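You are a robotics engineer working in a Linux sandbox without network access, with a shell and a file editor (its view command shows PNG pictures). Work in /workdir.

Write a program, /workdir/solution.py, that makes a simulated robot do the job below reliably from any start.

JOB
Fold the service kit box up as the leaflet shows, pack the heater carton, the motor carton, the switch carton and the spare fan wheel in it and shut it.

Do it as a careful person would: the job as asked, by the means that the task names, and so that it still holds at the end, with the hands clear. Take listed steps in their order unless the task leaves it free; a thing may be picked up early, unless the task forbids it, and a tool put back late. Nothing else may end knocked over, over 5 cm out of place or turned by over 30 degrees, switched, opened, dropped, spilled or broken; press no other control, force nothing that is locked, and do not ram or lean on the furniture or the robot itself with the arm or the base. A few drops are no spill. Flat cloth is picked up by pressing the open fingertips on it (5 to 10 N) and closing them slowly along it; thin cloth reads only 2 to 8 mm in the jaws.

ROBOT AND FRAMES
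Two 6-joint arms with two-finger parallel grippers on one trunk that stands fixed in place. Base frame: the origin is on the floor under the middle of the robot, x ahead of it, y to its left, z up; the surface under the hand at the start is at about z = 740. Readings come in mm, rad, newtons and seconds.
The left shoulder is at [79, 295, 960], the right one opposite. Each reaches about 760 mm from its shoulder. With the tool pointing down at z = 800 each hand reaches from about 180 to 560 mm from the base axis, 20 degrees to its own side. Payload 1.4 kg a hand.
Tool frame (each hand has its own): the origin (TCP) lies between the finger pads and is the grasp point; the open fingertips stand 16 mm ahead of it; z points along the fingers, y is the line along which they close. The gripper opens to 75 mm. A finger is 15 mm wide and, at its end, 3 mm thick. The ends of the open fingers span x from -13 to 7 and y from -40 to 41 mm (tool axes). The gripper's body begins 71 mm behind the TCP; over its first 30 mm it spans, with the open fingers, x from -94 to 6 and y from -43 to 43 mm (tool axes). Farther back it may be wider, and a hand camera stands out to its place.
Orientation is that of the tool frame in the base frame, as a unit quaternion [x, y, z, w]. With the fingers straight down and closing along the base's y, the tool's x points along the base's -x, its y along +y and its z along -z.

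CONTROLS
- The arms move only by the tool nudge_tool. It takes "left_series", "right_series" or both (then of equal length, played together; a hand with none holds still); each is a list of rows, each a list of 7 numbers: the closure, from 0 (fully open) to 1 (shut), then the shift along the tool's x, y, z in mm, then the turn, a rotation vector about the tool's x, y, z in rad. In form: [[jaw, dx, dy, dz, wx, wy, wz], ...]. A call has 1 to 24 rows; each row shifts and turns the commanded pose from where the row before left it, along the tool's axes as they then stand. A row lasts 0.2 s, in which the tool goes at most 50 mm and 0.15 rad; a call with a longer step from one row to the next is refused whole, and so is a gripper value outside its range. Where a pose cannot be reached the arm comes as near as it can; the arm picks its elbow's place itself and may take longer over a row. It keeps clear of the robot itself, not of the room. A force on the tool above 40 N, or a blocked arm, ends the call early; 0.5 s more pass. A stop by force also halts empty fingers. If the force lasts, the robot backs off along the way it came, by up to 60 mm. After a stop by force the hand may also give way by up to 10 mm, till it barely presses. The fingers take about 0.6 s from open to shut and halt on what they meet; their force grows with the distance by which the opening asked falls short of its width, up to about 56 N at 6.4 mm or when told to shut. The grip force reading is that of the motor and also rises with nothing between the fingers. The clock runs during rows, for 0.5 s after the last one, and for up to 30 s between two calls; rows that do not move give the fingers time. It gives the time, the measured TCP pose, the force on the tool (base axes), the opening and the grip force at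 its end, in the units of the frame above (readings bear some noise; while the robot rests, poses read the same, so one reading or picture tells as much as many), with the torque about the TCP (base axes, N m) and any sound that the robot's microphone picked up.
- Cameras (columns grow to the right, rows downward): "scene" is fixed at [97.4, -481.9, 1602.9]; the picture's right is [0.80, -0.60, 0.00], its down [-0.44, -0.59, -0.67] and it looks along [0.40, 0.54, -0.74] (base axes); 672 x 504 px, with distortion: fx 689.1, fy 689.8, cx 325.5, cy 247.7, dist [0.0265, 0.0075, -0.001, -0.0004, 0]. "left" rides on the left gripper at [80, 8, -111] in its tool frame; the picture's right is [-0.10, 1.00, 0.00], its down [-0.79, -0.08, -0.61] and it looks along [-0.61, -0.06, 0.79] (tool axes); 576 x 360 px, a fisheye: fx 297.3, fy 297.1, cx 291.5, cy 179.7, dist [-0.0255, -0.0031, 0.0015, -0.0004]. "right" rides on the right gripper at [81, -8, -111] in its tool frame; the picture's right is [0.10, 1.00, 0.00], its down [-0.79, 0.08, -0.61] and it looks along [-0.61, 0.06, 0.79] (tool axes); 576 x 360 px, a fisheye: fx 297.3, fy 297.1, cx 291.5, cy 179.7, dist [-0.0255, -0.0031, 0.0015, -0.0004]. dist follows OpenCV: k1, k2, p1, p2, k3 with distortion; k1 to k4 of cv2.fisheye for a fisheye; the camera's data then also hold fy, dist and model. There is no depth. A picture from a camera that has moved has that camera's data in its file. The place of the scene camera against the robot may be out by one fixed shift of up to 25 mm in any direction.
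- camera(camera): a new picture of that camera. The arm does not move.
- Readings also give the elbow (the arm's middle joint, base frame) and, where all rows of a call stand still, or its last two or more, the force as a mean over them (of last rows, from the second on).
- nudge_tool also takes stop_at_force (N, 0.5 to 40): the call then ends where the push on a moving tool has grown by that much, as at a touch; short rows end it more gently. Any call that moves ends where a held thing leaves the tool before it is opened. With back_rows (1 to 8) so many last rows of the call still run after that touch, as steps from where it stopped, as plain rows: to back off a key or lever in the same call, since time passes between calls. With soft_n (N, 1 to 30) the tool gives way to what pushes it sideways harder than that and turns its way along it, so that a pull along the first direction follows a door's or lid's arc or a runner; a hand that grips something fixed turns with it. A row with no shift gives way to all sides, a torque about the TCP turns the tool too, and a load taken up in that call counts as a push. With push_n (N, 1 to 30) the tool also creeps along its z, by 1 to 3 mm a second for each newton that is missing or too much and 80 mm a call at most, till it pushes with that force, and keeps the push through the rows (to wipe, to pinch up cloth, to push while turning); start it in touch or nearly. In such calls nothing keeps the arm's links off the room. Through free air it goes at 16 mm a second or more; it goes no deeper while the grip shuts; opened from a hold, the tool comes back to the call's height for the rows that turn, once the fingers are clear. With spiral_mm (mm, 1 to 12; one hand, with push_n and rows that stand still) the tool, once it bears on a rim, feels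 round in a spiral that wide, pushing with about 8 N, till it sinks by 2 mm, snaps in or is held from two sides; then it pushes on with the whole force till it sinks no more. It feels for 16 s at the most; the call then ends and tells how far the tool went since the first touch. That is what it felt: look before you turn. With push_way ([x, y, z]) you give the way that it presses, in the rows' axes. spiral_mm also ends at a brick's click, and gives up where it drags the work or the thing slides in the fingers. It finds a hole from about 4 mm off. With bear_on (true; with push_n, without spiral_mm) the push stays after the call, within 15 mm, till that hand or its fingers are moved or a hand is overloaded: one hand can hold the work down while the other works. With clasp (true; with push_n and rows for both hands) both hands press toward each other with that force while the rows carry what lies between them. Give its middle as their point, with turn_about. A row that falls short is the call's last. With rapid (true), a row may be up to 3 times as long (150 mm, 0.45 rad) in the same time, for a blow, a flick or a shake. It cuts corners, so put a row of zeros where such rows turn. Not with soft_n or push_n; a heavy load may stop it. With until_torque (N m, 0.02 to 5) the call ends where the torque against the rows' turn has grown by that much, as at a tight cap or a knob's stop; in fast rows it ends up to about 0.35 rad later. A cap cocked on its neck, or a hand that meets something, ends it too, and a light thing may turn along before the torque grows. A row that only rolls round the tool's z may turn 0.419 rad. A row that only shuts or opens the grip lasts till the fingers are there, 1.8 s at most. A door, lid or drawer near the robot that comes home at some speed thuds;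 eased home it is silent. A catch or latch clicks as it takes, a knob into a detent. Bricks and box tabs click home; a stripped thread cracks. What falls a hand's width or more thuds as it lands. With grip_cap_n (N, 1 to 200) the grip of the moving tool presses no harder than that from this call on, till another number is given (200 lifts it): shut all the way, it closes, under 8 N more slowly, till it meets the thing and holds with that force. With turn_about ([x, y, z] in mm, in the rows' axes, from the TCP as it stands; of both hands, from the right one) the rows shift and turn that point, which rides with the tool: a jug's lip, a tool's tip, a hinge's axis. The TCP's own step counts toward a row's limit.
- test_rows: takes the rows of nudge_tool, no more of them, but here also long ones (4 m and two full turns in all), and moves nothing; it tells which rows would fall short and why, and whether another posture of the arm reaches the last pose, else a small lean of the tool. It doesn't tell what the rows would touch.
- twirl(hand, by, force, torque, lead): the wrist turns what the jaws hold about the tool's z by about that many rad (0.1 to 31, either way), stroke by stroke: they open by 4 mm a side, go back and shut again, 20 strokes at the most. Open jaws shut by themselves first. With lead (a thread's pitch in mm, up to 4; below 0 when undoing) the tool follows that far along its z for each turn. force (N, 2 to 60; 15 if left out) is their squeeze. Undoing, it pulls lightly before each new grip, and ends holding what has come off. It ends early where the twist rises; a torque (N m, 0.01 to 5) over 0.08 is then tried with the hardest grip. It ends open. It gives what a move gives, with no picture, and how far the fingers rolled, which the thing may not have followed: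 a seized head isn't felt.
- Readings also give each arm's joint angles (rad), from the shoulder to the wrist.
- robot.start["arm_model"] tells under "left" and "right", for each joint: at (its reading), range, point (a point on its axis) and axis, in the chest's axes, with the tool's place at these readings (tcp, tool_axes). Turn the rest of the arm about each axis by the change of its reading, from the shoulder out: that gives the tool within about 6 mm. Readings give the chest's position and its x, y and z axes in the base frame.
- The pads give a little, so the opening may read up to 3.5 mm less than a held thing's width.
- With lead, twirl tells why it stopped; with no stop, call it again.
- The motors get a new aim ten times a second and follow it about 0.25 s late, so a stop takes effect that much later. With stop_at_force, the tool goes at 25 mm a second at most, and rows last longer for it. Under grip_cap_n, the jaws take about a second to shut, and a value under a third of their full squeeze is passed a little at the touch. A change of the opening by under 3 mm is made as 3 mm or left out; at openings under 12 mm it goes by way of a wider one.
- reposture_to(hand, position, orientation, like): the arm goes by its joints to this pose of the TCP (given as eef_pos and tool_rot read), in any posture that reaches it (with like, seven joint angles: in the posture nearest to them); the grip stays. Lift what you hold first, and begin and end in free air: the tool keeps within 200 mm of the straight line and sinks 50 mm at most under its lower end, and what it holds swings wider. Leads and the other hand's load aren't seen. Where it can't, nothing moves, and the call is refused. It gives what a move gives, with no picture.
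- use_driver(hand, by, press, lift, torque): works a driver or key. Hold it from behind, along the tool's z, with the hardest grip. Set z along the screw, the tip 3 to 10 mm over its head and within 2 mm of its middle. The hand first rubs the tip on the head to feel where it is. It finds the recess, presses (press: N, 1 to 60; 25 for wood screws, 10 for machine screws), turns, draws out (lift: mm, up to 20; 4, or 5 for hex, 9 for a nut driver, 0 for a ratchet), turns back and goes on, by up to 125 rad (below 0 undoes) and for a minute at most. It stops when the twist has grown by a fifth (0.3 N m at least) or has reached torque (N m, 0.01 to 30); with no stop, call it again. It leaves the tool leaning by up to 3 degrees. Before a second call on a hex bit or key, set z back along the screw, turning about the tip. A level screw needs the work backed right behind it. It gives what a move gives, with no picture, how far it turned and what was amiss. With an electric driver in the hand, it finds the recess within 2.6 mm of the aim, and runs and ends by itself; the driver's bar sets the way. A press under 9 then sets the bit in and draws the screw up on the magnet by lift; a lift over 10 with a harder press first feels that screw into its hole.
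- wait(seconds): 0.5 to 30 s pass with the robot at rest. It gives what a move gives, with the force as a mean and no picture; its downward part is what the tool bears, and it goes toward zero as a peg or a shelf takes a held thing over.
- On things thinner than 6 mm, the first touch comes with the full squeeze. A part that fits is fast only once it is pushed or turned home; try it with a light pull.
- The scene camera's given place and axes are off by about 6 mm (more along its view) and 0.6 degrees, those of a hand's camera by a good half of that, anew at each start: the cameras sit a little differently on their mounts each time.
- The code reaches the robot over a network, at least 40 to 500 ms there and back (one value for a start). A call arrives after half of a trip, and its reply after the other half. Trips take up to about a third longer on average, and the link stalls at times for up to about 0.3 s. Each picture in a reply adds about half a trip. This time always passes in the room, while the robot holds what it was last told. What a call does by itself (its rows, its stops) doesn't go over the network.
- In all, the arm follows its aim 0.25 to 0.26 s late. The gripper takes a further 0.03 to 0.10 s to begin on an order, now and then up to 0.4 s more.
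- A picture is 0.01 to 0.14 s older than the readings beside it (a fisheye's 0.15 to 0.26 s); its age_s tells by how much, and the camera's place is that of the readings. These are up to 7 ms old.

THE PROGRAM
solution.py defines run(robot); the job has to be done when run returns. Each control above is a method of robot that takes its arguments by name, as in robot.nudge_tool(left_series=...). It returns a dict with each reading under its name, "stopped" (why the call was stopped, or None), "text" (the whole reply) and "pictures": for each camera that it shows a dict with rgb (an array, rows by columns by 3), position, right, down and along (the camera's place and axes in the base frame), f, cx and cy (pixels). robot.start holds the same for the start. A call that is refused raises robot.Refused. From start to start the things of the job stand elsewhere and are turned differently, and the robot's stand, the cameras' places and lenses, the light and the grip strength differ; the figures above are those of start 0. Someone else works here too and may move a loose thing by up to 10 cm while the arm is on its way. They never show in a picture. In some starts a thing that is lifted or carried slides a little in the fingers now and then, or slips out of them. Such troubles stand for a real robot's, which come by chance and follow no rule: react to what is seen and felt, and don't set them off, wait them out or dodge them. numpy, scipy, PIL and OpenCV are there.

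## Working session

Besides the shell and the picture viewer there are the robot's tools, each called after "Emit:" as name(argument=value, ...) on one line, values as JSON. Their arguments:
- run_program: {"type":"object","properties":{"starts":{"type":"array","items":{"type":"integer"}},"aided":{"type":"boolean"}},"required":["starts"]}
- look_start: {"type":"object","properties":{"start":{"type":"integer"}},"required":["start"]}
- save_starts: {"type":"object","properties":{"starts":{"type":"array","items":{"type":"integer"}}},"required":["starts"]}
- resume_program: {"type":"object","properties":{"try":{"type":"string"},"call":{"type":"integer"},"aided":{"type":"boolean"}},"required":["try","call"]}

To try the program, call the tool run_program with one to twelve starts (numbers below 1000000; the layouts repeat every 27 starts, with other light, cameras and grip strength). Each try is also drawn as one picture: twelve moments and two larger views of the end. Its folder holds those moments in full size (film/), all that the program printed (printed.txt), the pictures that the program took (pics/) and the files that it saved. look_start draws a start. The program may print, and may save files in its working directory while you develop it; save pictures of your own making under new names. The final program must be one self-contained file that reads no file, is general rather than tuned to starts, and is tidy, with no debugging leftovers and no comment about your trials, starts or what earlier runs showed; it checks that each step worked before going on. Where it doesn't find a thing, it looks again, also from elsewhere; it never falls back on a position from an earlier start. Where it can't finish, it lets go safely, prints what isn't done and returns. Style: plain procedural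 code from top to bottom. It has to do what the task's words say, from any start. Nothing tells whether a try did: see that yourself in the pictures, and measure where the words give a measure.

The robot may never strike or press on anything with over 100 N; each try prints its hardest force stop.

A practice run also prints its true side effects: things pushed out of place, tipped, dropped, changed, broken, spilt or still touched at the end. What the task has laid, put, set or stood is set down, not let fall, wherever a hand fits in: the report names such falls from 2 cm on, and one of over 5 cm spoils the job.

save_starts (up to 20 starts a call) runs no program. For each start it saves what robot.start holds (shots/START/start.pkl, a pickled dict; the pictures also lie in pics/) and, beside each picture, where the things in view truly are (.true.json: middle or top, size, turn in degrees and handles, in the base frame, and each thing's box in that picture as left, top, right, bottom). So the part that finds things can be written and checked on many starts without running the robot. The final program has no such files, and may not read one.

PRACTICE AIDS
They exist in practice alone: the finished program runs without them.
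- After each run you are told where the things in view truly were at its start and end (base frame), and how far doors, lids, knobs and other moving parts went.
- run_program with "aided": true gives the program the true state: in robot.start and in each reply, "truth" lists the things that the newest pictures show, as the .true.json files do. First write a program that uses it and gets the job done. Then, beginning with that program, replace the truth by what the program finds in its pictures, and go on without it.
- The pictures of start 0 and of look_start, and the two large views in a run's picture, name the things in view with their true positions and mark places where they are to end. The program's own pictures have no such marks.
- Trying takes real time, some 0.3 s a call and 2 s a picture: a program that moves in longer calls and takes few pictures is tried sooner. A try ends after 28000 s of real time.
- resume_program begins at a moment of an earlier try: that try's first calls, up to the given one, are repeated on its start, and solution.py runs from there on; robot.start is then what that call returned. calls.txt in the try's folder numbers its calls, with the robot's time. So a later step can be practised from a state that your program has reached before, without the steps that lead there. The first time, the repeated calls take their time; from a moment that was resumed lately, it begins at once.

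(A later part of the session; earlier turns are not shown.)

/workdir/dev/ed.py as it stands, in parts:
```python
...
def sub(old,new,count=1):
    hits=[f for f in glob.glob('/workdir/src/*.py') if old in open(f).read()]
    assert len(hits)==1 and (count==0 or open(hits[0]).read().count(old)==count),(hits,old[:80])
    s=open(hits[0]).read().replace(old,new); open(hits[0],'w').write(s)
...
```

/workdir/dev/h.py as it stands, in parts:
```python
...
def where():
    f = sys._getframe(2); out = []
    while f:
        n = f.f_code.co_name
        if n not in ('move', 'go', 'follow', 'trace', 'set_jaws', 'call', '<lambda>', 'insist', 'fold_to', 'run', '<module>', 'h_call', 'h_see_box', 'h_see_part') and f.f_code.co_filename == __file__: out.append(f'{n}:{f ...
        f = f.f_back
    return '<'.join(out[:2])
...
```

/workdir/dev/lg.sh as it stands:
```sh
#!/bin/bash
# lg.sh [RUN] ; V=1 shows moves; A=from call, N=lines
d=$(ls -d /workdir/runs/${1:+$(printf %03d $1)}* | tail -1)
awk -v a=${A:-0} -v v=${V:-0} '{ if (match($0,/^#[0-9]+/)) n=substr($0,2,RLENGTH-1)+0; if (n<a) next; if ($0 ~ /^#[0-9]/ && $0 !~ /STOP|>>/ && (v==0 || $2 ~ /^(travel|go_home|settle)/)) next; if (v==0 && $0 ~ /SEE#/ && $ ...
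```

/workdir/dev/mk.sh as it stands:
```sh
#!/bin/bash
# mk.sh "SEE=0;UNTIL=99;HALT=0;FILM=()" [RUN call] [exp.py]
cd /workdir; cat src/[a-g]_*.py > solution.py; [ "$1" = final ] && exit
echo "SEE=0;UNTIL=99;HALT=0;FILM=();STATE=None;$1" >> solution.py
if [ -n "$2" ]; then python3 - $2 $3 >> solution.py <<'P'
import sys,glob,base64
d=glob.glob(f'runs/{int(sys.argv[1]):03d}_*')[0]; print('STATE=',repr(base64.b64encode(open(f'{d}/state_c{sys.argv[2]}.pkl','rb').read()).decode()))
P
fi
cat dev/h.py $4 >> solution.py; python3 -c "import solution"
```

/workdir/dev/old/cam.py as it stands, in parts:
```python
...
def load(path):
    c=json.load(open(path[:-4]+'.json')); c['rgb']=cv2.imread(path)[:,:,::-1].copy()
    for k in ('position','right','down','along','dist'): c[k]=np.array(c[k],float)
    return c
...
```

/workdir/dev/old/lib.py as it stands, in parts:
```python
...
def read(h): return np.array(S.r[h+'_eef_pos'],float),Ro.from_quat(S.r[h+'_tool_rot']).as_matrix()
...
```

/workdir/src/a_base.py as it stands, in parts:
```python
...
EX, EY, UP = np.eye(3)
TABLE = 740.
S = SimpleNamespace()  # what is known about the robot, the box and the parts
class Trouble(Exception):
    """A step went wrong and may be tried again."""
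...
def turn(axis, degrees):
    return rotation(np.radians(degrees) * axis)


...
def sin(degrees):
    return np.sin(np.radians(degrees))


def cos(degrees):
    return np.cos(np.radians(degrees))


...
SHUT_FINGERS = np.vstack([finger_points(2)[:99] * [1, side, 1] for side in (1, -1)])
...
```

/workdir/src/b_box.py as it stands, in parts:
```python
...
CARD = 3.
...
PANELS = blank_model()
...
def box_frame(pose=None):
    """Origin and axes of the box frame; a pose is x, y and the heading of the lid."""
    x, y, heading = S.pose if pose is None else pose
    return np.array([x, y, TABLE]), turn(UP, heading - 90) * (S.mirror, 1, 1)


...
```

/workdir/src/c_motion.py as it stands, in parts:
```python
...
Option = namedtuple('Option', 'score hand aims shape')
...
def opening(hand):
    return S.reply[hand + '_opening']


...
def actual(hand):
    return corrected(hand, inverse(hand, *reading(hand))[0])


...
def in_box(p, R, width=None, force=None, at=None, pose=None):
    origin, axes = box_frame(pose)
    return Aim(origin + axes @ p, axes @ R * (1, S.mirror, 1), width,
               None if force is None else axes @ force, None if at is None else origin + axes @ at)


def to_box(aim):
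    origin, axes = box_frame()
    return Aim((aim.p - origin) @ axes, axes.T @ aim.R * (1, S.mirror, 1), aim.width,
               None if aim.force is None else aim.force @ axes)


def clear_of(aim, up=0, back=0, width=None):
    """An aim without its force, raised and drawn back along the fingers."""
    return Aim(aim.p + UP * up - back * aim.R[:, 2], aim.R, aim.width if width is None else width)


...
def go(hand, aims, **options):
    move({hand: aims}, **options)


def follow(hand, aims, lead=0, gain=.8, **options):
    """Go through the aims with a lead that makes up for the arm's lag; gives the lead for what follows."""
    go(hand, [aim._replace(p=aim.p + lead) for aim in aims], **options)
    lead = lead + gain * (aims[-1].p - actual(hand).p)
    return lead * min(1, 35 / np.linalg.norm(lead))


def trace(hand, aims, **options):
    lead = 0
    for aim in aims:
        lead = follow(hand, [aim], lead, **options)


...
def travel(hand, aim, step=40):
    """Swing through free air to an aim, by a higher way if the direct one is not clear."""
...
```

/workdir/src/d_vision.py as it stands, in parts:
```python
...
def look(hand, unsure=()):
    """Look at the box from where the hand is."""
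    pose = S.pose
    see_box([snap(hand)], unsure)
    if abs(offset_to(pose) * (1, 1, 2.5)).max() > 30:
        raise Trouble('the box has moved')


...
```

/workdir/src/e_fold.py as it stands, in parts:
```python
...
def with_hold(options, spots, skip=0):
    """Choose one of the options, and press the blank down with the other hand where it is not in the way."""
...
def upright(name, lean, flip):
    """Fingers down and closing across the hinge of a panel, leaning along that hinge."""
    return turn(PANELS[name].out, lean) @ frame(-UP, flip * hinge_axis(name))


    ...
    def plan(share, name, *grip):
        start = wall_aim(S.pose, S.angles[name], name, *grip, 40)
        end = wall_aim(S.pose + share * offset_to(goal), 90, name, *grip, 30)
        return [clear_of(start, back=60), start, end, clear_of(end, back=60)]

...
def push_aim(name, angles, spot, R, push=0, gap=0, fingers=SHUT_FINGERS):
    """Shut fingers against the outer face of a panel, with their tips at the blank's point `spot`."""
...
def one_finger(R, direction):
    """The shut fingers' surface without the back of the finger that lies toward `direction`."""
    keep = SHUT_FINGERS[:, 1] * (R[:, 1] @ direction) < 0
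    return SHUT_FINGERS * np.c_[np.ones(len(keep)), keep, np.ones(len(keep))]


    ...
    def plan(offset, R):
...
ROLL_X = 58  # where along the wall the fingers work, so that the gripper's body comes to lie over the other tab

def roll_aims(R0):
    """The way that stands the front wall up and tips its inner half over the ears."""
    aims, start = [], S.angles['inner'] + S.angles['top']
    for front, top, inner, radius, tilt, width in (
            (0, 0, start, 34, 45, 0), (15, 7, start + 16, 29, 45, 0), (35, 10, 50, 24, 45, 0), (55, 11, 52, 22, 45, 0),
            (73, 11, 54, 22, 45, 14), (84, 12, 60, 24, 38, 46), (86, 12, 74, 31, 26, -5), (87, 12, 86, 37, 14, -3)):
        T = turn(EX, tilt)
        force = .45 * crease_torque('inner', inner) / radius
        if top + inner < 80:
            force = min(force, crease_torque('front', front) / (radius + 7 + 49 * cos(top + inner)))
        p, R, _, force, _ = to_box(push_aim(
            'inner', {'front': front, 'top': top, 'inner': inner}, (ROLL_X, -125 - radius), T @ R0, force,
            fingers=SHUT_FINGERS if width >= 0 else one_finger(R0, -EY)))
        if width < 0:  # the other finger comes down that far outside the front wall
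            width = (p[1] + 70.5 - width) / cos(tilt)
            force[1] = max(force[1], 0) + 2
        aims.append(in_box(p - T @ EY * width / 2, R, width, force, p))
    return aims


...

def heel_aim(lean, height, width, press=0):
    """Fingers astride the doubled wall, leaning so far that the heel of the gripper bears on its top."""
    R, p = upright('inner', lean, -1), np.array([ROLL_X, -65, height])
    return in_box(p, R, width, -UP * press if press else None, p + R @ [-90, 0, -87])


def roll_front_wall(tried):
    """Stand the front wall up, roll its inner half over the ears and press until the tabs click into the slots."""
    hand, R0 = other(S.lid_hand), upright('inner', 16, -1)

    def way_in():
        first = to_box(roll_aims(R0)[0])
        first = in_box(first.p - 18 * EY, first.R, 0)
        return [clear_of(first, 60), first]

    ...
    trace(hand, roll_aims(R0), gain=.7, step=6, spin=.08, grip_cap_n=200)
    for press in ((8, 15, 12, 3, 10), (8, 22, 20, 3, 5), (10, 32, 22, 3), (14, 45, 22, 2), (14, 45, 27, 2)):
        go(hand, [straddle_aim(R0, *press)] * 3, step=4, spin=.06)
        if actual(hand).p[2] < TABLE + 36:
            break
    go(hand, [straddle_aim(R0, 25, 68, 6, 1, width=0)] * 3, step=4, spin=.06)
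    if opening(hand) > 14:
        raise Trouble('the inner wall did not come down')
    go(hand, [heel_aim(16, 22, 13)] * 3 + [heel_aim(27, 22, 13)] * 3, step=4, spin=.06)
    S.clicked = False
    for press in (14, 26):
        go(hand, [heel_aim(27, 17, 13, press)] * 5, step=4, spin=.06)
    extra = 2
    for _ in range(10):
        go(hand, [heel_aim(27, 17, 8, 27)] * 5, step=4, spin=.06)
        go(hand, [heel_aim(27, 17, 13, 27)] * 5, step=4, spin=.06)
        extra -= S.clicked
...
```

```bash
cd /workdir && tail -75 runs/049_*/solution.py | cut -c1-220
```

```text
def fold_ways(name,at,R,far):
    c,ax,out,L=hinge(name); r=L-18; q=(np.array([*at,0])+out*r)[:2]; f=S.ang[name]; A=lambda th:{**S.ang,name:th}
    first=push_way(name,A(f),q,R,gap=12)
    arc=[push_way(name,A(th),q,R,torque(name,th)/np.interp(th,[90,115],[L,r])*850*min(1,(th-f)/(th-.65*(th-16)))) for th in np.linspace(f,far,int((far-f)/12)+2)]
    rest=.65*(far-16); back=[push_way(name,A(far+(rest-far)*k),q,R,torque(name,far)/r*1000*max(0,.8-k),g) for k,g in ((.33,0),(.66,2),(1,10))]
    return [lifted(first,70),first],arc,back+[lifted(back[-1],60)]
def fold_options(name,spots,far,hands=HANDS):
    opts=[]; out=hinge(name)[2]
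    for h,at,shape in itertools.product(hands,spots,SHAPES):
        R=shaped(h,np.array([*at,0]),shape); a,b,d=fold_ways(name,at,R,far)
        opts.append((h,[a[0],b[0],b[len(b)//2],b[-1]],(shape[0]+abs(shape[1]))/200+.1*(1+R[:,0]@out),(at,R)))
    return ranked(opts)
def fold(h,name,at,R,far):
    a,b,d=fold_ways(name,at,R,far); S.show=HANDS
    swing('over',**{h:a[0]}); move('down',step=15,**{h:a[1]}); S.show=(h,)
    trace('arc',h,b+b[-1:],per=2 if len(b)%2 else 2,step=8,pics=True)
    move('back',step=12,**{h:d}); pic(h); truebox(); status('')
def roll_ways(R0,x):
    ax=-EX; out=-EY; ways=[]; f=S.ang['inner']+S.ang['top']
    for t1,t2,t3,rho,tilt,w in ((0,0,f,34,45,0),(15,7,f+16,29,45,0),(35,10,50,24,45,0),(55,11,52,22,45,0),(73,11,54,22,45,14),(84,12,60,24,38,46),(86,12,74,31,26,-5),(87,12,86,37,14,-3)):
        ang={**S.ang,'front':t1,'top':t2,'inner':t3}; T=rot(ax,-tilt); R=T@R0
        shape=FINGER*[1,1,1] if w>=0 else np.c_[FINGER[:,0],np.where(FINGER[:,1]*(R0[:,1]@out)>0,0,FINGER[:,1]),FINGER[:,2]]
        t=push_way('inner',ang,(x,-125-rho),R,min(torque('front',t1)/(rho+7+49*np.cos(np.radians(t2+t3)))*1000 if t2+t3<80 else 99,torque('inner',t3)*.45/rho*1000),shape=shape); o,B=S.box
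        a=B.T@(t[0]-o)+16*R[:,2]; F=B.T@t[3]
        if w<0: w=(a[1]+70.5-w)/np.cos(np.radians(tilt)); F[1]=max(F[1],0)+2
        ways.append(inbox(a+T@out*w/2-16*R[:,2],R,w,F,a))
    first=way(ways[0][0]+S.box[1]@[0,-18,0],*ways[0][1:3])
    return [lifted(first,60),first],ways
def roll_options(hands=HANDS,xs=(0,)):
    opts=[]
    for h,l,f,x in itertools.product(hands,range(-24,25,8),(1,-1),xs):
        R0=upright('inner',l,f); a,b=roll_ways(R0,x); opts.append((h,[a[1],b[3],b[6],b[-1]],abs(l)/200+abs(x)/1000,(R0,x)))
    return ranked(opts)
def roll(h,R0,x):
    a,b=roll_ways(R0,x); S.show=HANDS
    swing('over',**{h:a[0]}); move('down',step=8,**{h:a[1]}); S.show=(h,)
    trace('roll',h,b,step=6,turn=.08,grip_cap_n=200,pics=True,gain=.7)
def straddle(R0,x,t2,beta,rho,F,gap=1,tilt=0,wc=None):
    b=np.radians(beta); T=rot(-EX,-tilt); R=T@R0
    a=np.array([x,-69+7*np.sin(np.radians(t2))+rho*np.cos(b)+1.5*np.sin(b),50.5+7*np.cos(np.radians(t2))-rho*np.sin(b)+1.5*np.cos(b)])
    w=(a[1]+70.5+gap)/np.cos(np.radians(tilt))
    return inbox(a-T@EY*w/2-16*R[:,2],R,w if wc is None else wc,-UP*F,a)
def nudge_side(h,name):
    s=1 if name[-1]=='R' else -1; opts=[]; q=(s*(86.5+32),-35)
    for shape in SHAPES:
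        R=shaped(h,np.array([*q,0]),shape); P=lambda th,*x:push_way(name,{**S.ang,name:th},q,R,*x)
        first=P(S.ang[name],0,12); opts.append((h,[lifted(first,70),first,P(92,3),P(78,0,12),lifted(P(78,0,12),70)],(shape[0]+abs(shape[1]))/200,0))
    return ranked(opts)
def nudge(h,w):
    swing('over',**{h:w[0]}); move('nudge',step=10,**{h:w[1:3]+w[2:3]}); pic(h); status(''); move('back',step=15,**{h:w[3:]}); pic(h); truebox(); status('')
def heel(x,sx,lam,z,w,F=0):
    R=rot(EY,-sx*lam+1e-9)@frame(-UP,EX*sx); a=np.array([x,-65.,z]); c=a+R@[-90,0,-87]
    return inbox(a-16*R[:,2],R,w,-UP*F,c)
def carry(h,o1,yaw1):
    o,B=S.box; p,R=now(h); d=(yaw1-np.degrees(np.arctan2(B[1,0],B[0,0]))+180)%360-180; o1=np.array([*o1,TABLE])
    at=lambda k,dz:way(o+(o1-o)*k+rot(UP,d*k+1e-9)@(p-o)+UP*dz,rot(UP,d*k+1e-9)@R,0)
    move('carry',step=12,**{h:[at(k,2) for k in np.linspace(0,1,5)]+[at(1,0)]*2})
def lid_holds():
    return sorted(sum([holds(h,[((x,y,3),0.02*(y<118)) for x in (-55,0,55) for y in (30,95,135,200)],skip=('floor','lid','back')) for h in HANDS],[]),key=lambda o:-o[0])
STATE= b'\x80\x04\x95\x05\t\x00\x00\x00\x00\x00\x00}\x94(\x8c\x03cal\x94}\x94(\x8c\x04left\x94\x8c\x16numpy._core.multiarray\x94\x8c\x0c_reconstruct\x94\x93\x94\x8c\x05numpy\x94\x8c\x07ndarray\x94\x93\x94K\x00\x85\x94C\x
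SP={'wingR':[(82,196)],'wingL':[(-82,196)],'flap':[(0,246),(35,246),(-35,246)]}
def run(robot):
    begin(robot,STATE); h='left'; S.show=(h,); x=58
    def go(tag,t,**k): move(tag,step=4,turn=.06,**{h:[t]*5},**k); pic(h); status('')
    go('heel',heel(x,1,27,17,13,14)); go('heel',heel(x,1,27,17,13,26))
    for k in range(4):
        go('pump',heel(x,1,27,17,8,27)); c='click' in S.r['text']
        go('pump',heel(x,1,27,17,13,27))
        if c or 'click' in S.r['text']: break
    go('grip',heel(x,1,27,23,0,0)); retract('right',90); go_home('right'); pic('scene'); truebox()
    carry(h,(395,105),183); retract(h,80,30); go_home(h); pic('scene'); status(''); truebox(); dump('front')
    for n in SP:
        _,h,_,d=scoops(n,SP[n])[0]; log(n,h,d); go_home(other(h)); ratchet(h,n,*d)
        w,k=pair(fold_options(n,SP[n],168),lid_holds()); go_home(w[1]); S.show=HANDS; hold(k[1],*k[3]); fold(w[1],n,*w[3],168); retract(k[1]); go_home(k[1]); go_home(w[1]); pic('scene'); truebox(); dump(n)
```

```bash
cd /workdir && for r in 045 046 048; do echo "== $r"; head -2 runs/${r}_*/calls.txt | head -0; grep -v -E '^#[0-9]+  l' runs/${r}_*/log.txt | cut -c1-170 | head -32; done; tail -16 runs/046_*/solution.py | grep -v STATE= | cut -c1-260
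```

```text
== 045
#277 press l:[58,-55,51] e[0,-3,6] F[1,-2,13] o43 g0 | 408 28 741 y-169 t0 wt=12 iwl=80 rs=79 lfe=98
#279 press l:[58,-57,48] e[0,-4,5] F[0,-3,20] o43 g1 |  rfe=96 wt=11 iwl=90 rs=80 lfe=97 ls=81
#281 press l:[55,-52,29] e[-3,2,-9] F[2,1,16] o38 g2 |  rfe=90 iwl=110 wt=19 fwl=90 rs=83 lfe=90 ls=83
#283 press l:[59,-53,25] e[1,3,-7] F[-1,1,1] o32 g6 | 405 26 743 y-168 t1 iwl=114 wt=30 bwl=1 rs=85 ls=85 STOP stopped in row 3 (left hand): the held thing left the tool;
#284 press+ l:[46,-57,2] e[-11,-1,-29] F[2,1,11] o33 g1 | 407 26 741 y-169 t0 iwl=123 wt=29 rs=86 ls=86
#286 press l:[48,-56,6] e[-9,2,-20] F[0,1,0] o28 g3 | 406 27 742 y-169 t0 wt=30 STOP stopped in row 4 (left hand): the held thing left the tool; the commanded pose is now
#287 press+ l:[47,-58,5] e[-10,0,-21] F[-5,5,0] o28 g2 | 407 30 742 y-169 t0 wt=31 STOP stopped in row 1 (left hand): the held thing left the tool; the commanded pose is 
#288 press++ l:[45,-59,3] e[-12,-1,-23] F[2,0,9] o28 g2 | 407 30 741 y-169 t0 wt=30
   DUMP pressed 289
#290 squeeze l:[48,-67,5] e[-9,-6,-17] F[-1,1,1] o8 g60 | 407 29 741 y-169 t0 fwl=91 iwl=123 wt=57 rs=88 ls=88
#292 ease l:[51,-66,10] e[-6,-1,-11] F[-7,3,-6] o11 g5 | 407 30 741 y-169 t0 iwl=121 wt=55
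#294 lean l:[52,-66,22] e[-5,-1,0] F[3,-2,3] o12 g6 |  wt=52
   DUMP lean 295
#296 heel8 l:[53,-67,21] e[-5,-1,4] F[1,-1,10] o12 g5 |  iwl=120 wt=53
#298 heel16 l:[53,-67,20] e[-5,-2,3] F[2,-1,19] o12 g4 |  iwl=118 wt=56
#300 heel22 l:[53,-67,19] e[-4,-2,2] F[0,-1,24] o12 g3 |  iwl=106 wt=69 rs=88 ls=88
#302 heel28 l:[55,-68,16] e[-3,-3,-1] F[-2,0,28] o12 g3 |  fwl=90
#304 heel33 l:[56,-70,13] e[-2,-4,-3] F[0,0,31] o12 g3 |  
#306 squeeze l:[56,-71,14] e[-1,-5,-3] F[-1,0,29] o9 g60 |  iwl=107 wt=73
#308 off l:[53,-68,21] e[-5,-3,-1] F[4,-3,0] o8 g60 |  
#310 open l:[55,-67,23] e[-3,-2,-1] F[-1,0,-1] o40 g0 |  iwl=109 wt=70
== 046
#296 lean l:[52,-66,22] e[-5,-1,0] F[3,-3,2] o12 g6 | 407 30 741 y-169 t0 
#298 heel12 l:[53,-67,21] e[-5,-2,4] F[0,0,14] o12 g4 |  iwl=119 wt=55
{}
#300 heel22 l:[53,-67,19] e[-4,-2,2] F[1,0,22] o12 g4 |  iwl=109 wt=66 rs=88 ls=88
{}
#302 heel28 l:[55,-69,16] e[-3,-3,-1] F[1,-1,27] o12 g4 |  iwl=106 fwl=90 wt=70
{}
#304 squeeze l:[55,-70,15] e[-2,-4,-1] F[0,0,28] o9 g61 |  iwl=108 wt=73
time_s: 640.5
left_eef_pos: [348.5, 87.9, 772.1]
left_tool_rot: [-0.063, 0.971, -0.026, -0.228]
left_force: [-0.4, -0.5, 28.0]
left_mean force: [0.55, -0.37, 28.15]
left_ft_torque: [0.81, -2.98, -0.36]
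left_opening: 8.7
left_finger_force: 60.6
left_joint angles: [0.45, 1.061, 0.0, 1.241, 1.223, 1.306, 0.529]
left_elbow: [285.1, 191.1, 1088.9]
right_eef_pos: [387.6, -17.1, 750.7]
right_tool_rot: [-0.293, 0.89, 0.348, 0.023]
right_force: [0.1, -1.9, 19.0]
right_mean force: [0.55, -2.06, 18.86]
right_ft_torque: [0.16, 0.1, 0.01]
right_opening: 0.0
right_finger_force: 45.7
right_joint angles: [0.473, 0.923, 0.0, 1.573, 0.461, 0.88, -0.094]
right_elbow: [265.2, -195.0, 1119.0]
left joints allow a turn about the tool's z of: [2.618, -1.396]
chest position: [-0.5, -0.2, 959.9]
chest axes: [[1.0, 0.0, 0.0006], [0.0, 1.0, 0.0002], [-0.0006, -0.0002, 1.0]]
#306 off l:[53,-68,21] e[-5,-2,-1] F[3,-3,1] o8 g60 |  
#308 open l:[55,-67,23] e[-3,-2,-1] F[0,0,1] o30 g0 |  iwl=109 wt=70
== 048
#296 lean l:[52,-66,22] e[-5,-1,0] F[3,-2,2] o12 g5 | 407 30 741 y-169 t0 
#298 heel l:[53,-67,21] e[-5,-2,4] F[2,-2,17] o12 g3 |  iwl=118 wt=57
#300 heel l:[55,-68,17] e[-3,-3,0] F[-1,0,26] o12 g2 |  iwl=106 fwl=90 wt=70 rs=88 ls=88
#302 w9.5 l:[55,-69,17] e[-3,-3,0] F[-2,1,28] o11 g17 |  iwl=107
10.6
#304 w13 l:[55,-68,17] e[-3,-3,0] F[0,-2,28] o14 g0 |  
13.7
#306 w8.5 l:[55,-69,18] e[-3,-4,1] F[-2,1,27] o9 g24 |  iwl=110
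9.1
#308 w13 l:[55,-69,16] e[-3,-3,-1] F[2,0,27] o13 g0 |  iwl=96 wt=85 rs=89 ls=89
      >> heard: click, click
      >> heard: click, click
13.3
#310 w7 l:[55,-69,16] e[-3,-4,-1] F[-4,3,27] o9 g37 |  iwl=92 wt=88
9.1
#312 w13 l:[55,-69,16] e[-3,-4,-1] F[-2,1,27] o13 g1 |  iwl=91
13.3
#314 w5 l:[56,-69,16] e[-2,-4,-1] F[0,0,28] o9 g42 |  iwl=90 wt=90
9.1
#316 w13 l:[55,-69,16] e[-2,-4,-1] F[-1,0,28] o13 g0 |  wt=89
12.9
#318 off l:[56,-67,22] e[-2,-2,0] F[-1,0,-1] o13 g0 |  
#320 open l:[57,-67,22] e[-1,-2,-2] F[0,0,0] o30 g0 |  
#322 up l:[57,-68,99] e[-1,-3,-5] F[3,-2,-1] o30 g0 |  
def nudge(h,w):
    swing('over',**{h:w[0]}); move('nudge',step=10,**{h:w[1:3]+w[2:3]}); pic(h); status(''); move('back',step=15,**{h:w[3:]}); pic(h); truebox(); status('')
def heel(x,sx,lam,z,w,F=0):
    R=rot(EY,-sx*lam+1e-9)@frame(-UP,EX*sx); a=np.array([x,-65.,z]); c=a+R@[-90,0,-87]
    return inbox(a-16*R[:,2],R,w,-UP*F,c)
def run(robot):
    begin(robot,STATE); h='left'; S.show=(h,); x=58
    R0=upright('inner',16,-1); a,b=roll_ways(R0,x)
    #log([round(reach(h,t),2) for t in a+b],cKDTree(swept(h,b)).query(swept('right',[S.want['right']]))[0].min())
    def go(tag,t,**k): move(tag,step=4,turn=.06,**{h:[t,t,t]},**k); pic(h); status('')
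    go('lean',heel(x,1,27,22,13))
    for F in (12,22,28): go('heel%d'%F,heel(x,1,27,17,13,F)); log({k:v for k,v in S.r.items() if 'sound' in k or 'hear' in k})
    go('squeeze',heel(x,1,27,17,0,28)); log(S.r['text'])
    go('off',heel(x,1,27,22,0,0)); go('open',heel(x,1,27,24,30,0)); retract(h,80); pic(h); status(''); retract('right',80); pic('right'); pic(h); status(''); truebox(); dump('front')
    go_home('left'); go_home('right'); pic('scene'); status('')
```

```bash
cd /workdir && for r in 040 041 044; do for d in runs/${r}_*; do echo "== $d";  grep -v -E '^#[0-9]+  [lr]' $d/log.txt | grep -E "roll|press|nudge" | cut -c1-170 | tail -14; done; done; python3 dev/sheet.py 92 1 1 film 0:1 2>/dev/null; ls runs/092_start5/film
```

```text
== runs/040_start5
#255 nudge l:[102,-34,34] e[-1,1,0] F[4,-1,-1] o0 g0 |  rs=92
   DUMP nudged 258
#261 roll l:[5,-164,7] e[1,-4,-1] F[-2,1,0] o0 g0 |  
#263 roll l:[5,-144,36] e[2,-4,-3] F[0,-2,0] o0 g0 |  iwl=42 wt=6 fwl=9
#265 roll l:[4,-125,54] e[1,-4,-3] F[-1,-3,-2] o0 g0 |  iwl=52 wt=10 fwl=21
#267 roll l:[3,-99,69] e[1,-2,-2] F[0,-2,-1] o0 g0 |  iwl=55 wt=11 fwl=42
#269 roll l:[3,-76,72] e[0,0,0] F[6,-3,4] o14 g0 |  iwl=54 fwl=63 rs=78 lfe=83 rfe=82 ls=80
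#271 roll l:[2,-63,60] e[-1,0,3] F[6,-3,5] o42 g1 |  iwl=57 fwl=77 lfe=86 rs=78 rfe=86 ls=79
#273 roll l:[1,-57,45] e[-3,1,-2] F[1,0,5] o45 g1 |  wt=13 iwl=80 fwl=82 lfe=88 rfe=87
#275 roll l:[2,-52,43] e[-4,3,0] F[2,-1,6] o42 g2 |  wt=10 iwl=87 fwl=88 lfe=90 rfe=95 rs=79
#277 roll l:[2,-50,44] e[-5,6,9] F[4,-5,10] o38 g6 |  wt=7 iwl=91 fwl=91 lfe=94 rfe=99 rs=80 ls=80
#279 roll l:[2,-54,46] e[-7,8,27] F[2,-5,14] o29 g12 |  wt=5 iwl=99 lfe=93 rfe=97 rs=82 ls=80
#281 roll l:[2,-58,41] e[-8,9,41] F[0,-4,18] o21 g54 |  wt=10 iwl=116 fwl=90 lfe=90 rfe=90 rs=83 ls=83
#283 roll l:[2,-60,41] e[-8,11,49] F[0,-4,20] o18 g42 |  wt=14 iwl=119 rs=84 ls=84
== runs/041_start23
#47 roll r:[-4,-163,9] e[0,-3,2] F[-1,-1,0] o0 g1 |  
#49 roll r:[-3,-147,32] e[0,-5,-3] F[-1,-2,-4] o0 g1 |  iwl=41 wt=7 fwl=6
#51 roll r:[-3,-127,52] e[1,-6,-5] F[0,-4,-1] o0 g0 |  iwl=52 wt=12 fwl=19
#53 roll r:[-3,-98,72] e[2,-2,-1] F[0,-3,0] o0 g0 |  iwl=51 wt=11 fwl=47
#55 roll r:[-2,-75,75] e[3,1,4] F[-2,-4,4] o14 g0 |  iwl=49 wt=10 fwl=67
#57 roll r:[-1,-63,61] e[5,2,6] F[-2,-2,5] o42 g1 |  iwl=52 wt=11 fwl=82
== runs/041_start3
#47 roll l:[5,-162,7] e[1,-2,1] F[3,-1,1] o0 g0 |  
#49 roll l:[4,-146,34] e[0,-3,-2] F[0,-2,-1] o0 g0 |  iwl=39 wt=7 fwl=8
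#51 roll l:[4,-127,52] e[0,-4,-4] F[2,-5,-1] o0 g0 |  iwl=50 wt=11 fwl=20
#53 roll l:[4,-99,71] e[0,0,-1] F[0,-3,0] o0 g0 |  iwl=51 fwl=44
#55 roll l:[5,-76,74] e[1,2,3] F[2,-3,3] o14 g0 |  iwl=48 wt=11 fwl=65
#57 roll l:[4,-62,60] e[1,4,4] F[1,-1,6] o42 g1 |  iwl=53 wt=12 fwl=80
== runs/044_start5
#261 roll l:[55,-164,10] e[-2,-3,3] F[-1,-1,2] o0 g0 |  
#263 roll l:[58,-140,37] e[-1,-3,-1] F[4,-2,-1] o0 g0 |  iwl=44 wt=7 fwl=10
#265 roll l:[57,-116,57] e[-2,-3,-2] F[-5,-4,-2] o0 g0 |  iwl=56 wt=12 fwl=27
#267 roll l:[60,-92,68] e[0,-2,-2] F[-5,-3,-1] o0 g0 |  rfe=79 rs=80 fwl=49
#269 roll l:[60,-74,69] e[1,-2,0] F[3,-3,4] o14 g0 |  iwl=52 rfe=84 wt=10 rs=78 fwl=69 ls=79 lfe=84
#271 roll l:[59,-68,59] e[1,0,3] F[1,-1,4] o46 g1 |  rfe=87 wt=11 iwl=56 fwl=80 lfe=87
#273 roll l:[59,-53,59] e[2,4,4] F[2,-2,3] o37 g0 |  rfe=92 iwl=58 wt=12 fwl=91 lfe=92
#275 roll l:[58,-53,56] e[2,3,7] F[3,-4,5] o40 g0 |  rfe=98 wt=13 iwl=68 fwl=92 lfe=98 ls=79
#277 press l:[58,-55,51] e[0,-3,5] F[1,-2,12] o43 g0 |  wt=12 iwl=80 rs=79 lfe=98
#279 press l:[58,-57,47] e[0,-4,5] F[1,-1,20] o43 g1 |  rfe=96 iwl=90 rs=80 lfe=96 ls=81
#281 press l:[60,-49,35] e[2,4,-4] F[-2,1,0] o38 g3 | 405 25 742 y-168 t1 rfe=90 iwl=110 wt=18 fwl=89 bwl=1 rs=83 lfe=90 ls=83 STOP stopped in row 5 (left hand): the held
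1 (400, 640, 3)
00_93s.png
01_126s.png
02_163s.png
03_206s.png
04_257s.png
05_325s.png
06_407s.png
07_507s.png
08_628s.png
09_780s.png
10_965s.png
11_1093s.png
```

```bash
cd /workdir
python3 - <<'E'
exec(open('/workdir/dev/ed.py').read())
s=open('/workdir/src/e_fold.py').read()
a=s.index("def roll_aims(R0):"); b=s.index("def heel_aim(")
s=s[:a]+'''# Angles of the front wall, its top strip and the inner wall; the fingertip's reach along the inner wall; the tilt of
# the hand; its force inward and downward; and how far outside the front wall the other fingertip is, once it is open.
RAISE_WAY = ((15, 7, 43, 29, 45, 1.4, -.7), (35, 10, 50, 24, 45, 2.9, .3), (55, 11, 52, 22, 45, 3.4, 1.8),
             (70, 11, 52, 24, 45, 2.8, 2.7, 8), (85, 9, 48, 37, 45, 3.9, 1.7, 0), (85, 11, 64, 37, 33, 3.6, 2.5, 0),
             (85, 12, 83, 36, 18, 3.3, 3.5, 0))
PRESS_WAY = ((87, 10, 98, 36, 10, 1, 12, 1), (88, 10, 104, 36, 5, 0, 20, 2), (89, 12, 111, 37, 0, 0, 22, 3),
             (90, 14, 121, 38, 0, 0, 22, 2), (90, 14, 121, 38, 0, 0, 27, 2))


def roll_aim(R0, front, top, inner, reach, tilt, inward=0, down=0, gap=None):
    T, width = turn(EX, tilt), 0
    p = to_box(push_aim('inner', {'front': front, 'top': top, 'inner': inner}, (ROLL_X, -125 - reach), T @ R0,
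                        fingers=SHUT_FINGERS if gap is None else one_finger(R0, -EY))).p
    if gap is not None:
        normal = np.array([0, sin(front), cos(front)])
        width = ((p - PANELS['front'].hinge) @ normal + CARD / 2 + gap) / (T @ EY @ normal)
    return in_box(p - T @ EY * width / 2, T @ R0, width, inward * EY - down * UP, p)


'''+s[b:]
a=s.index("    def way_in():\n        first = to_box(roll_aims"); b=s.index("    go(hand, [heel_aim(16, 22, 13)] * 3")
s=s[:a]+'''    def plan():
        front, top, inner = (S.angles[name] for name in ('front', 'top', 'inner'))
        touch = roll_aim(R0, front, top, inner, np.interp(front, [0, 40], [34, 22]), 45)
        start = in_box(to_box(touch).p - 18 * EY, to_box(touch).R, 0)
        return [clear_of(start, 60), start, touch] + [roll_aim(R0, *way) for way in RAISE_WAY if way[0] > front + 8]

    outline = plan()[:2] + plan()[:2:-2] + [heel_aim(27, 17, 13, 27)]
    with_hold([Option(.2, hand, outline, None)], [(0, 25), (0, 10), (-30, 25), (30, 25), (-30, 45), (0, 45)])
    travel(hand, outline[0])
    look(hand)
    go(hand, plan()[:2], step=8)
    trace(hand, plan()[2:], gain=.7, step=6, spin=.08, grip_cap_n=200)
    S.angles.update(front=50, top=12, inner=40)  # where the wall springs back to if it does not lock
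    for way in PRESS_WAY:
        go(hand, [roll_aim(R0, *way)] * 3, step=4, spin=.06)
        if actual(hand).p[2] < TABLE + 36:
            break
    else:
        raise Trouble('the inner wall does not give way')
    go(hand, [roll_aim(R0, 90, 25, 133, 38, 0, 0, 6, 1)._replace(width=0)] * 3, step=4, spin=.06)
    if not 5 < opening(hand) < 14:
        raise Trouble('the inner wall did not come down')
'''+s[b:]
open('/workdir/src/e_fold.py','w').write(s)
E
cat dev/ed.py; dev/mk.sh "SEE=1;HALT=1;UNTIL=6" 92 349
```

```text
import glob
def sub(old,new,count=1):
    hits=[f for f in glob.glob('/workdir/src/*.py') if old in open(f).read()]
    assert len(hits)==1 and (count==0 or open(hits[0]).read().count(old)==count),(hits,old[:80])
    s=open(hits[0]).read().replace(old,new); open(hits[0],'w').write(s)
def redef(name,new):
    import re
    for f in glob.glob('/workdir/src/*.py'):
        s=open(f).read(); m=re.search(rf'^def {name}\(.*?\n(?=\n\n\S|\Z|\n\n\Z)',s,re.S|re.M)
        if m: open(f,'w').write(s[:m.start()]+(new.strip('\n')+'\n' if new else '')+s[m.end()+(0 if new else 2):]); return
    assert 0,name
```

Emit:
resume_program(try="092_start5", call=349, aided=true)

```text
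start 5: the program ran to its end; ended at 689 s after 21 calls; force stops 0; side effects: svc box is still touched; svc box inner is still touched; picture: runs/093_start5/film.png
truly, at the start (base frame, mm): service kit box middle [423.0, 6.0, 741.0], turned 172.0 degrees; heater carton middle [442.0, 275.0, 753.0], turned 2.0 degrees; service kit box inside top [422.0, 4.0, 743.0], turned 172.0 degrees; motor carton middle [692.0, 149.0, 753.0], turned -20.0 degrees; switch carton middle [465.0, -357.0, 751.0], turned -180.0 degrees; spare fan wheel middle [513.0, -282.0, 748.0], turned -163.0 degrees; service kit box right side middle [312.0, 20.0, 741.0], turned to 0.0 degrees (shut 90.0, open 0.0); service kit box right front ear middle [325.0, 114.0, 741.0], turned to -0.0 degrees (shut 90.0, open 0.0); service kit box right lid wing middle [299.0, -165.0, 741.0], turned to 0.0 degrees (shut 90.0, open 0.0); service kit box right back ear middle [300.0, -72.0, 741.0], turned to 0.0 degrees (shut 90.0, open 0.0); service kit box lid middle [399.0, -175.0, 741.0], turned to -0.0 degrees (shut 90.0, open 0.0); service kit box back wall middle [410.0, -87.0, 741.0], turned to -0.0 degrees (shut 90.0, open 0.0); service kit box front wall middle [435.0, 99.0, 741.0], turned to -0.0 degrees (shut 90.0, open 0.0); service kit box wall top middle [439.0, 126.0, 741.0], turned to -0.0 degrees (shut 90.0, open 0.0); service kit box lid flap middle [388.0, -258.0, 741.0], turned to 0.0 degrees (shut 90.0, open 0.0); service kit box inner wall middle [442.0, 153.0, 741.0], turned to -0.0 degrees (shut 90.0, open 0.0)
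truly, at the end (base frame, mm): service kit box middle [402.0, 44.0, 741.0], turned -172.0 degrees; heater carton middle [491.0, 350.0, 753.0], turned 1.0 degrees; service kit box inside top [402.0, 43.0, 743.0], turned -172.0 degrees; motor carton middle [692.0, 149.0, 753.0], turned -20.0 degrees; switch carton middle [465.0, -357.0, 751.0], turned -180.0 degrees; spare fan wheel middle [546.0, -332.0, 748.0], turned -165.0 degrees; service kit box back wall middle [415.0, -48.0, 741.0], turned to 0.0 degrees (shut 90.0, open 0.0); service kit box right front ear middle [332.0, 95.0, 770.0], turned to 101.2 degrees (shut 90.0, open 0.0); service kit box inner wall middle [396.0, 87.0, 792.0], turned to 93.4 degrees (shut 90.0, open 0.0); service kit box wall top middle [392.0, 111.0, 794.0], turned to 7.0 degrees (shut 90.0, open 0.0); service kit box left back ear middle [474.0, -16.0, 770.0], turned to 80.2 degrees (shut 90.0, open 0.0); service kit box right back ear middle [349.0, -33.0, 770.0], turned to 81.6 degrees (shut 90.0, open 0.0); service kit box front wall middle [392.0, 112.0, 766.0], turned to 91.8 degrees (shut 90.0, open 0.0); service kit box right side middle [313.0, 32.0, 766.0], turned to 81.7 degrees (shut 90.0, open 0.0); service kit box left side middle [491.0, 57.0, 766.0], turned to 81.8 degrees (shut 90.0, open 0.0); service kit box left front ear middle [454.0, 112.0, 770.0], turned to 101.5 degrees (shut 90.0, open 0.0)
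truly, parts that move: service kit box right side turns from 90 (shut) to 0 (open) degrees: 0 at the start, 0 to 92 on the way, 81.7 at the end; service kit box right front ear turns from 90 (shut) to 0 (open) degrees: -0 at the start, -1.2 to 153.5 on the way, 101.2 at the end; service kit box right lid wing turns from 90 (shut) to 0 (open) degrees: 0 at the start, 0 to 0.1 on the way, 0.1 at the end; service kit box right back ear turns from 90 (shut) to 0 (open) degrees: 0 at the start, 0 to 81.7 on the way, 81.6 at the end; service kit box lid turns from 90 (shut) to 0 (open) degrees: -0 at the start, -0 to 0.1 on the way, 0 at the end; service kit box back wall turns from 90 (shut) to 0 (open) degrees: -0 at the start, -0.1 to 4.8 on the way, 0 at the end; service kit box front wall turns from 90 (shut) to 0 (open) degrees: -0 at the start, -0.2 to 93.2 on the way, 91.8 at the end; service kit box wall top turns from 90 (shut) to 0 (open) degrees: -0 at the start, -0 to 12.9 on the way, 7 at the end
```

```bash
cd /workdir && V=1 A=355 N=50 W=175 dev/lg.sh | sed 's/roll_front_wall/rfw/g; s/<logged//'
```

```text
#356 rfw:1351 l:59,-181,4 e1,-1,1 F1,0,1
#357 rfw:1352 l:59,-163,2 e1,-2,-1 F-3,-1,-1
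#358 rfw:1352 l:58,-140,40 e1,-2,-2 F-2,-3,-2 | front=13 top=8 inner=42
#359 rfw:1352 l:58,-118,57 e0,-4,-4 F0,-4,0 | front=29 top=12 inner=54
#360 rfw:1352 l:59,-91,66 e2,-2,-6 F0,-3,0 | front=62 top=7 inner=41
#361 rfw:1352 l:57,-84,65 e1,-2,-2 F1,-2,3 o34 g0 | front=74 NFE=85
#362 rfw:1352 l:56,-56,69 e-1,2,-1 F2,-2,1 o43 g0 | front=91 NS=77 NFE=91 FFE=91
#363 rfw:1352 l:56,-52,65 e-2,6,2 F4,-3,3 o43 g0 | top=9 inner=48 NFE=95 FFE=95
#364 rfw:1352 l:56,-49,60 e-4,11,7 F5,-4,4 o40 g2 | front=93 top=12 inner=58 NFE=104 FFE=106
#365 rfw:1355 l:56,-50,52 e-2,5,4 F2,-1,12 o40 g2 | inner=74
#366 rfw:1355 l:55,-50,50 e-3,4,5 F1,-2,20 o40 g1 | inner=79 NS=79
#367 rfw:1355 l:56,-51,50 e-2,4,10 F0,-2,25 o40 g0 | inner=82
#368 rfw:1355 l:55,-51,49 e-3,4,17 F1,-1,29 o36 g14 | top=7 inner=90 NS=81 NFE=102 FS=81 FFE=102
#369 rfw:1355 l:57,-54,46 e-1,2,13 F0,-1,31 o35 g10 | inner=93
   TROUBLE the inner wall does not give way
##### FAILED RuntimeError('halt')
```

```bash
cd /workdir && grep -E "crease_side|OPT push.*crease" runs/091_start5/log.txt | grep -v -E "SEE|travel" | sed -E 's/ o0 g4.//g; s/push:[0-9]+<crease_side//' | cut -c1-150 | head -24; grep -E "^#[0-9]+ arc" runs/039_*/log.txt | cut -c1-170| head -12
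```

```text
   OPT  right 0.15 35 z0,0,-100 x51,-86,0 190 hold -30,-93
#176  r:140,34,11 e0,-1,3 F0,-1,1 | 
#177  r:118,33,24 e0,-2,1 F1,-1,-1 | NS=74
#178  r:88,34,34 e-9,-2,1 F4,0,0 | NS=102
#179  r:63,35,31 e-22,-2,0 F8,3,2 | NS=132
#180  r:62,35,28 e-23,-2,4 F4,1,6 | NS=136 NFE=-2
#181  r:62,35,25 e-23,-2,9 F3,1,9 | NS=139 NFE=-5 NBE=-5
#182  r:61,35,24 e-23,-2,12 F2,2,10 | NS=140 NFE=-8 NBE=-8
#183  r:115,38,87 e1,3,-4 F-1,-2,-2 | NS=78 NFE=-1 NBE=-1
   OPT  left 0.23 -35 z-17,12,-98 x95,29,-13 174 hold 30,93
#199  l:-131,-34,18 e0,1,3 F3,-1,1 | 
#200  l:-107,-37,23 e2,-2,-5 F-2,0,1 | FS=79
#201  l:-85,-35,29 e7,-2,-7 F-7,2,0 | FS=102
#202  l:-54,-39,31 e30,-6,-8 F3,-3,4 | FS=138 FFE=-3 FBE=-3
#203  l:-67,-37,20 e25,-7,-13 F-6,3,4 | 
#204  l:-72,-37,15 e16,-9,-18 F-8,3,3 | 
#205  l:-66,-35,21 e15,-9,-17 F-5,0,4 | 
#206  l:-107,-34,84 e3,1,-7 F7,-5,-1 | FS=79 FFE=-1 FBE=-1
#168 arc r:[103,33,31] e[-2,-2,2] F[2,1,0] o0 g43 |  rs=79
#170 arc r:[81,34,34] e[-7,-3,3] F[4,1,0] o0 g43 |  rs=109
#172 arc r:[60,30,32] e[-18,-7,5] F[9,4,4] o0 g43 |  rs=136 rbe=-2 rfe=-2
#174 arc r:[59,31,28] e[-18,-10,13] F[3,-1,8] o0 g43 |  rs=141 rbe=-12 rfe=-12
#176 arc r:[57,30,26] e[-21,-13,17] F[2,-2,11] o0 g43 |  rs=144 rbe=-21 rfe=-21
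#188 arc l:[-101,-38,26] e[2,-3,-4] F[2,-3,1] o0 g46 | 409 27 742 y-169 t0 ls=86
#190 arc l:[-78,-38,30] e[8,-6,-6] F[-4,1,-1] o0 g46 | 409 27 741 y-169 t0 ls=114
#192 arc l:[-58,-36,28] e[20,-5,-6] F[0,-3,4] o0 g46 |  ls=138 lfe=-3 lbe=-4
#194 arc l:[-70,-36,17] e[10,-6,-10] F[-3,-1,6] o0 g46 |  lfe=-5 lbe=-5
#196 arc l:[-68,-36,19] e[6,-6,-11] F[-5,1,5] o0 g46 |  
#208 arc r:[67,99,26] e[15,13,0] F[2,6,2] o0 g46 | 409 27 744 y-169 t2 rbe=29 fwl=2 bwl=-6 rs=103 l=3
#210 arc r:[72,32,28] e[9,-3,0] F[-5,-1,0] o0 g46 | 409 27 742 y-169 t0 rbe=155 rs=72
```

```bash
cd /workdir && python3 - <<'E'
exec(open('/workdir/dev/ed.py').read())
sub('''def trace(hand, aims, **options):
    lead = 0
    for aim in aims:
        lead = follow(hand, [aim], lead, **options)
''','''def trace(hand, aims, lead=0, **options):
    for aim in aims:
        lead = follow(hand, [aim], lead, **options)
    return lead


def creep(hand, aim, lead, free=EX, **options):
    """Correct the lead until the hand is at the aim, save along `free`."""
    for _ in range(4):
        go(hand, [aim._replace(p=aim.p + lead)] * 2, **options)
        miss = aim.p - actual(hand).p
        miss -= free * (miss @ free)
        lead = lead + .7 * miss
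        if np.linalg.norm(miss) < 2:
            break
    return lead
''')
s=open('/workdir/src/e_fold.py').read()
a=s.index("RAISE_WAY = "); b=s.index("def roll_aim(")
s=s[:a]+'''RAISE_WAY = ((15, 7, 43, 29, 45, 1.4, -.7), (35, 10, 50, 24, 45, 2.9, .3), (55, 11, 52, 22, 45, 3.4, 1.8),
             (68, 11, 52, 24, 45, 2.6, 2.7, 8))
OVER_WAY = ((83, 9, 48, 37, 45, 3, 1.7, 0), (84, 11, 64, 37, 33, 2.2, 2.5, 0), (85, 12, 80, 36, 20, 1.4, 4.5, 0))
PRESS_WAY = ((86, 10, 92, 36, 12, 1, 8, 1), (87, 10, 98, 36, 8, 0, 14, 1), (88, 10, 104, 36, 4, 0, 20, 2),
             (89, 12, 111, 37, 0, 0, 23, 2), (89, 14, 118, 37, 0, 0, 26, 2))


'''+s[b:]
a=s.index("    outline = plan()[:2]"); b=s.index("    go(hand, [roll_aim(R0, 90, 25, 133")
s=s[:a]+'''    outline = plan()[:2] + [roll_aim(R0, *way) for way in (RAISE_WAY[2], OVER_WAY[0], PRESS_WAY[-1])]
    with_hold([Option(.2, hand, outline + [heel_aim(27, 17, 13, 27)], None)],
              [(0, 25), (0, 10), (-30, 25), (30, 25), (-30, 45), (0, 45)])
    travel(hand, outline[0])
    look(hand)
    go(hand, plan()[:2], step=8)
    lead = trace(hand, plan()[2:], gain=.7, step=6, spin=.08, grip_cap_n=200)
    S.angles.update(front=50, top=12, inner=40)  # where the wall springs back to if it does not lock
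    if not any(tip_inner_wall(hand, R0, lead / 2, shift) for shift in (0, -3.5, 3.5, -7)):
        raise Trouble('the inner wall does not give way')
'''+s[b:]
s=s.replace('''def heel_aim(''','''def tip_inner_wall(hand, R0, lead, shift):
    """Press the inner wall down over the ears. They bar its way unless the front wall is just short of upright."""
    def aim(way):
        aim = roll_aim(R0, *way)
        return aim._replace(p=aim.p + box_frame()[1] @ EY * shift)

    for way in OVER_WAY:
        lead = creep(hand, aim(way), lead, UP * (way == OVER_WAY[-1]), step=6, spin=.08)
    for way in PRESS_WAY:
        lead = lead * (1, 1, 0)
        go(hand, [aim(way)._replace(p=aim(way).p + lead)] * 4, step=4, spin=.06)
        if actual(hand).p[2] < TABLE + 36:
            return True
        lead = lead + .7 * (aim(way).p - actual(hand).p)
    return False


def heel_aim(''')
s=s.replace("def creep(hand, aim, lead, free=EX,","def creep(hand, aim, lead, free,")
open('/workdir/src/e_fold.py','w').write(s)
sub("def creep(hand, aim, lead, free=EX,","def creep(hand, aim, lead, free,")
h=open('/workdir/dev/h.py').read()
h=h.replace("'follow', 'trace',","'follow', 'trace', 'creep', '<genexpr>',")
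open('/workdir/dev/h.py','w').write(h)
E
dev/mk.sh "SEE=1;HALT=1;UNTIL=6" 92 349
```

```text
(no output)
```

Emit:
resume_program(try="092_start5", call=349, aided=true)

```text
start 5: the program ran to its end; ended at 698 s after 28 calls; force stops 0; side effects: svc box is still touched; svc box front is still touched; svc box inner is still touched; picture: runs/094_start5/film.png
truly, at the start (base frame, mm): service kit box middle [423.0, 6.0, 741.0], turned 172.0 degrees; heater carton middle [442.0, 275.0, 753.0], turned 2.0 degrees; service kit box inside top [422.0, 4.0, 743.0], turned 172.0 degrees; motor carton middle [692.0, 149.0, 753.0], turned -20.0 degrees; switch carton middle [465.0, -357.0, 751.0], turned -180.0 degrees; spare fan wheel middle [513.0, -282.0, 748.0], turned -163.0 degrees; service kit box right side middle [312.0, 20.0, 741.0], turned to 0.0 degrees (shut 90.0, open 0.0); service kit box right front ear middle [325.0, 114.0, 741.0], turned to -0.0 degrees (shut 90.0, open 0.0); service kit box right lid wing middle [299.0, -165.0, 741.0], turned to 0.0 degrees (shut 90.0, open 0.0); service kit box right back ear middle [300.0, -72.0, 741.0], turned to 0.0 degrees (shut 90.0, open 0.0); service kit box lid middle [399.0, -175.0, 741.0], turned to -0.0 degrees (shut 90.0, open 0.0); service kit box back wall middle [410.0, -87.0, 741.0], turned to -0.0 degrees (shut 90.0, open 0.0); service kit box front wall middle [435.0, 99.0, 741.0], turned to -0.0 degrees (shut 90.0, open 0.0); service kit box wall top middle [439.0, 126.0, 741.0], turned to -0.0 degrees (shut 90.0, open 0.0); service kit box lid flap middle [388.0, -258.0, 741.0], turned to 0.0 degrees (shut 90.0, open 0.0); service kit box inner wall middle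 [442.0, 153.0, 741.0], turned to -0.0 degrees (shut 90.0, open 0.0)
truly, at the end (base frame, mm): service kit box middle [402.0, 44.0, 741.0], turned -172.0 degrees; heater carton middle [491.0, 350.0, 753.0], turned 1.0 degrees; service kit box inside top [402.0, 43.0, 743.0], turned -172.0 degrees; motor carton middle [692.0, 149.0, 753.0], turned -20.0 degrees; switch carton middle [465.0, -357.0, 751.0], turned -180.0 degrees; spare fan wheel middle [546.0, -332.0, 748.0], turned -165.0 degrees; service kit box right front ear middle [334.0, 101.0, 768.0], turned to 89.6 degrees (shut 90.0, open 0.0); service kit box back wall middle [415.0, -49.0, 741.0], turned to 0.0 degrees (shut 90.0, open 0.0); service kit box wall top middle [392.0, 111.0, 793.0], turned to 43.6 degrees (shut 90.0, open 0.0); service kit box inner wall middle [394.0, 100.0, 773.0], turned to 117.3 degrees (shut 90.0, open 0.0); service kit box front wall middle [392.0, 113.0, 766.0], turned to 89.6 degrees (shut 90.0, open 0.0); service kit box right back ear middle [351.0, -33.0, 768.0], turned to 81.6 degrees (shut 90.0, open 0.0); service kit box left back ear middle [472.0, -17.0, 768.0], turned to 80.2 degrees (shut 90.0, open 0.0); service kit box right side middle [315.0, 32.0, 766.0], turned to 86.4 degrees (shut 90.0, open 0.0); service kit box left side middle [489.0, 57.0, 766.0], turned to 86.4 degrees (shut 90.0, open 0.0); service kit box left front ear middle [451.0, 118.0, 768.0], turned to 89.6 degrees (shut 90.0, open 0.0)
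truly, parts that move: service kit box right side turns from 90 (shut) to 0 (open) degrees: 0 at the start, 0 to 86.4 on the way, 86.4 at the end; service kit box right front ear turns from 90 (shut) to 0 (open) degrees: -0 at the start, -0 to 92.4 on the way, 89.6 at the end; service kit box right lid wing turns from 90 (shut) to 0 (open) degrees: 0 at the start, 0 to 0.1 on the way, 0.1 at the end; service kit box right back ear turns from 90 (shut) to 0 (open) degrees: 0 at the start, 0 to 81.6 on the way, 81.6 at the end; service kit box lid turns from 90 (shut) to 0 (open) degrees: -0 at the start, -0 to 0.1 on the way, 0 at the end; service kit box back wall turns from 90 (shut) to 0 (open) degrees: -0 at the start, -0 to -0 on the way, 0 at the end; service kit box front wall turns from 90 (shut) to 0 (open) degrees: -0 at the start, -0 to 90.9 on the way, 89.6 at the end; service kit box wall top turns from 90 (shut) to 0 (open) degrees: -0 at the start, -0 to 43.6 on the way, 43.6 at the end
```

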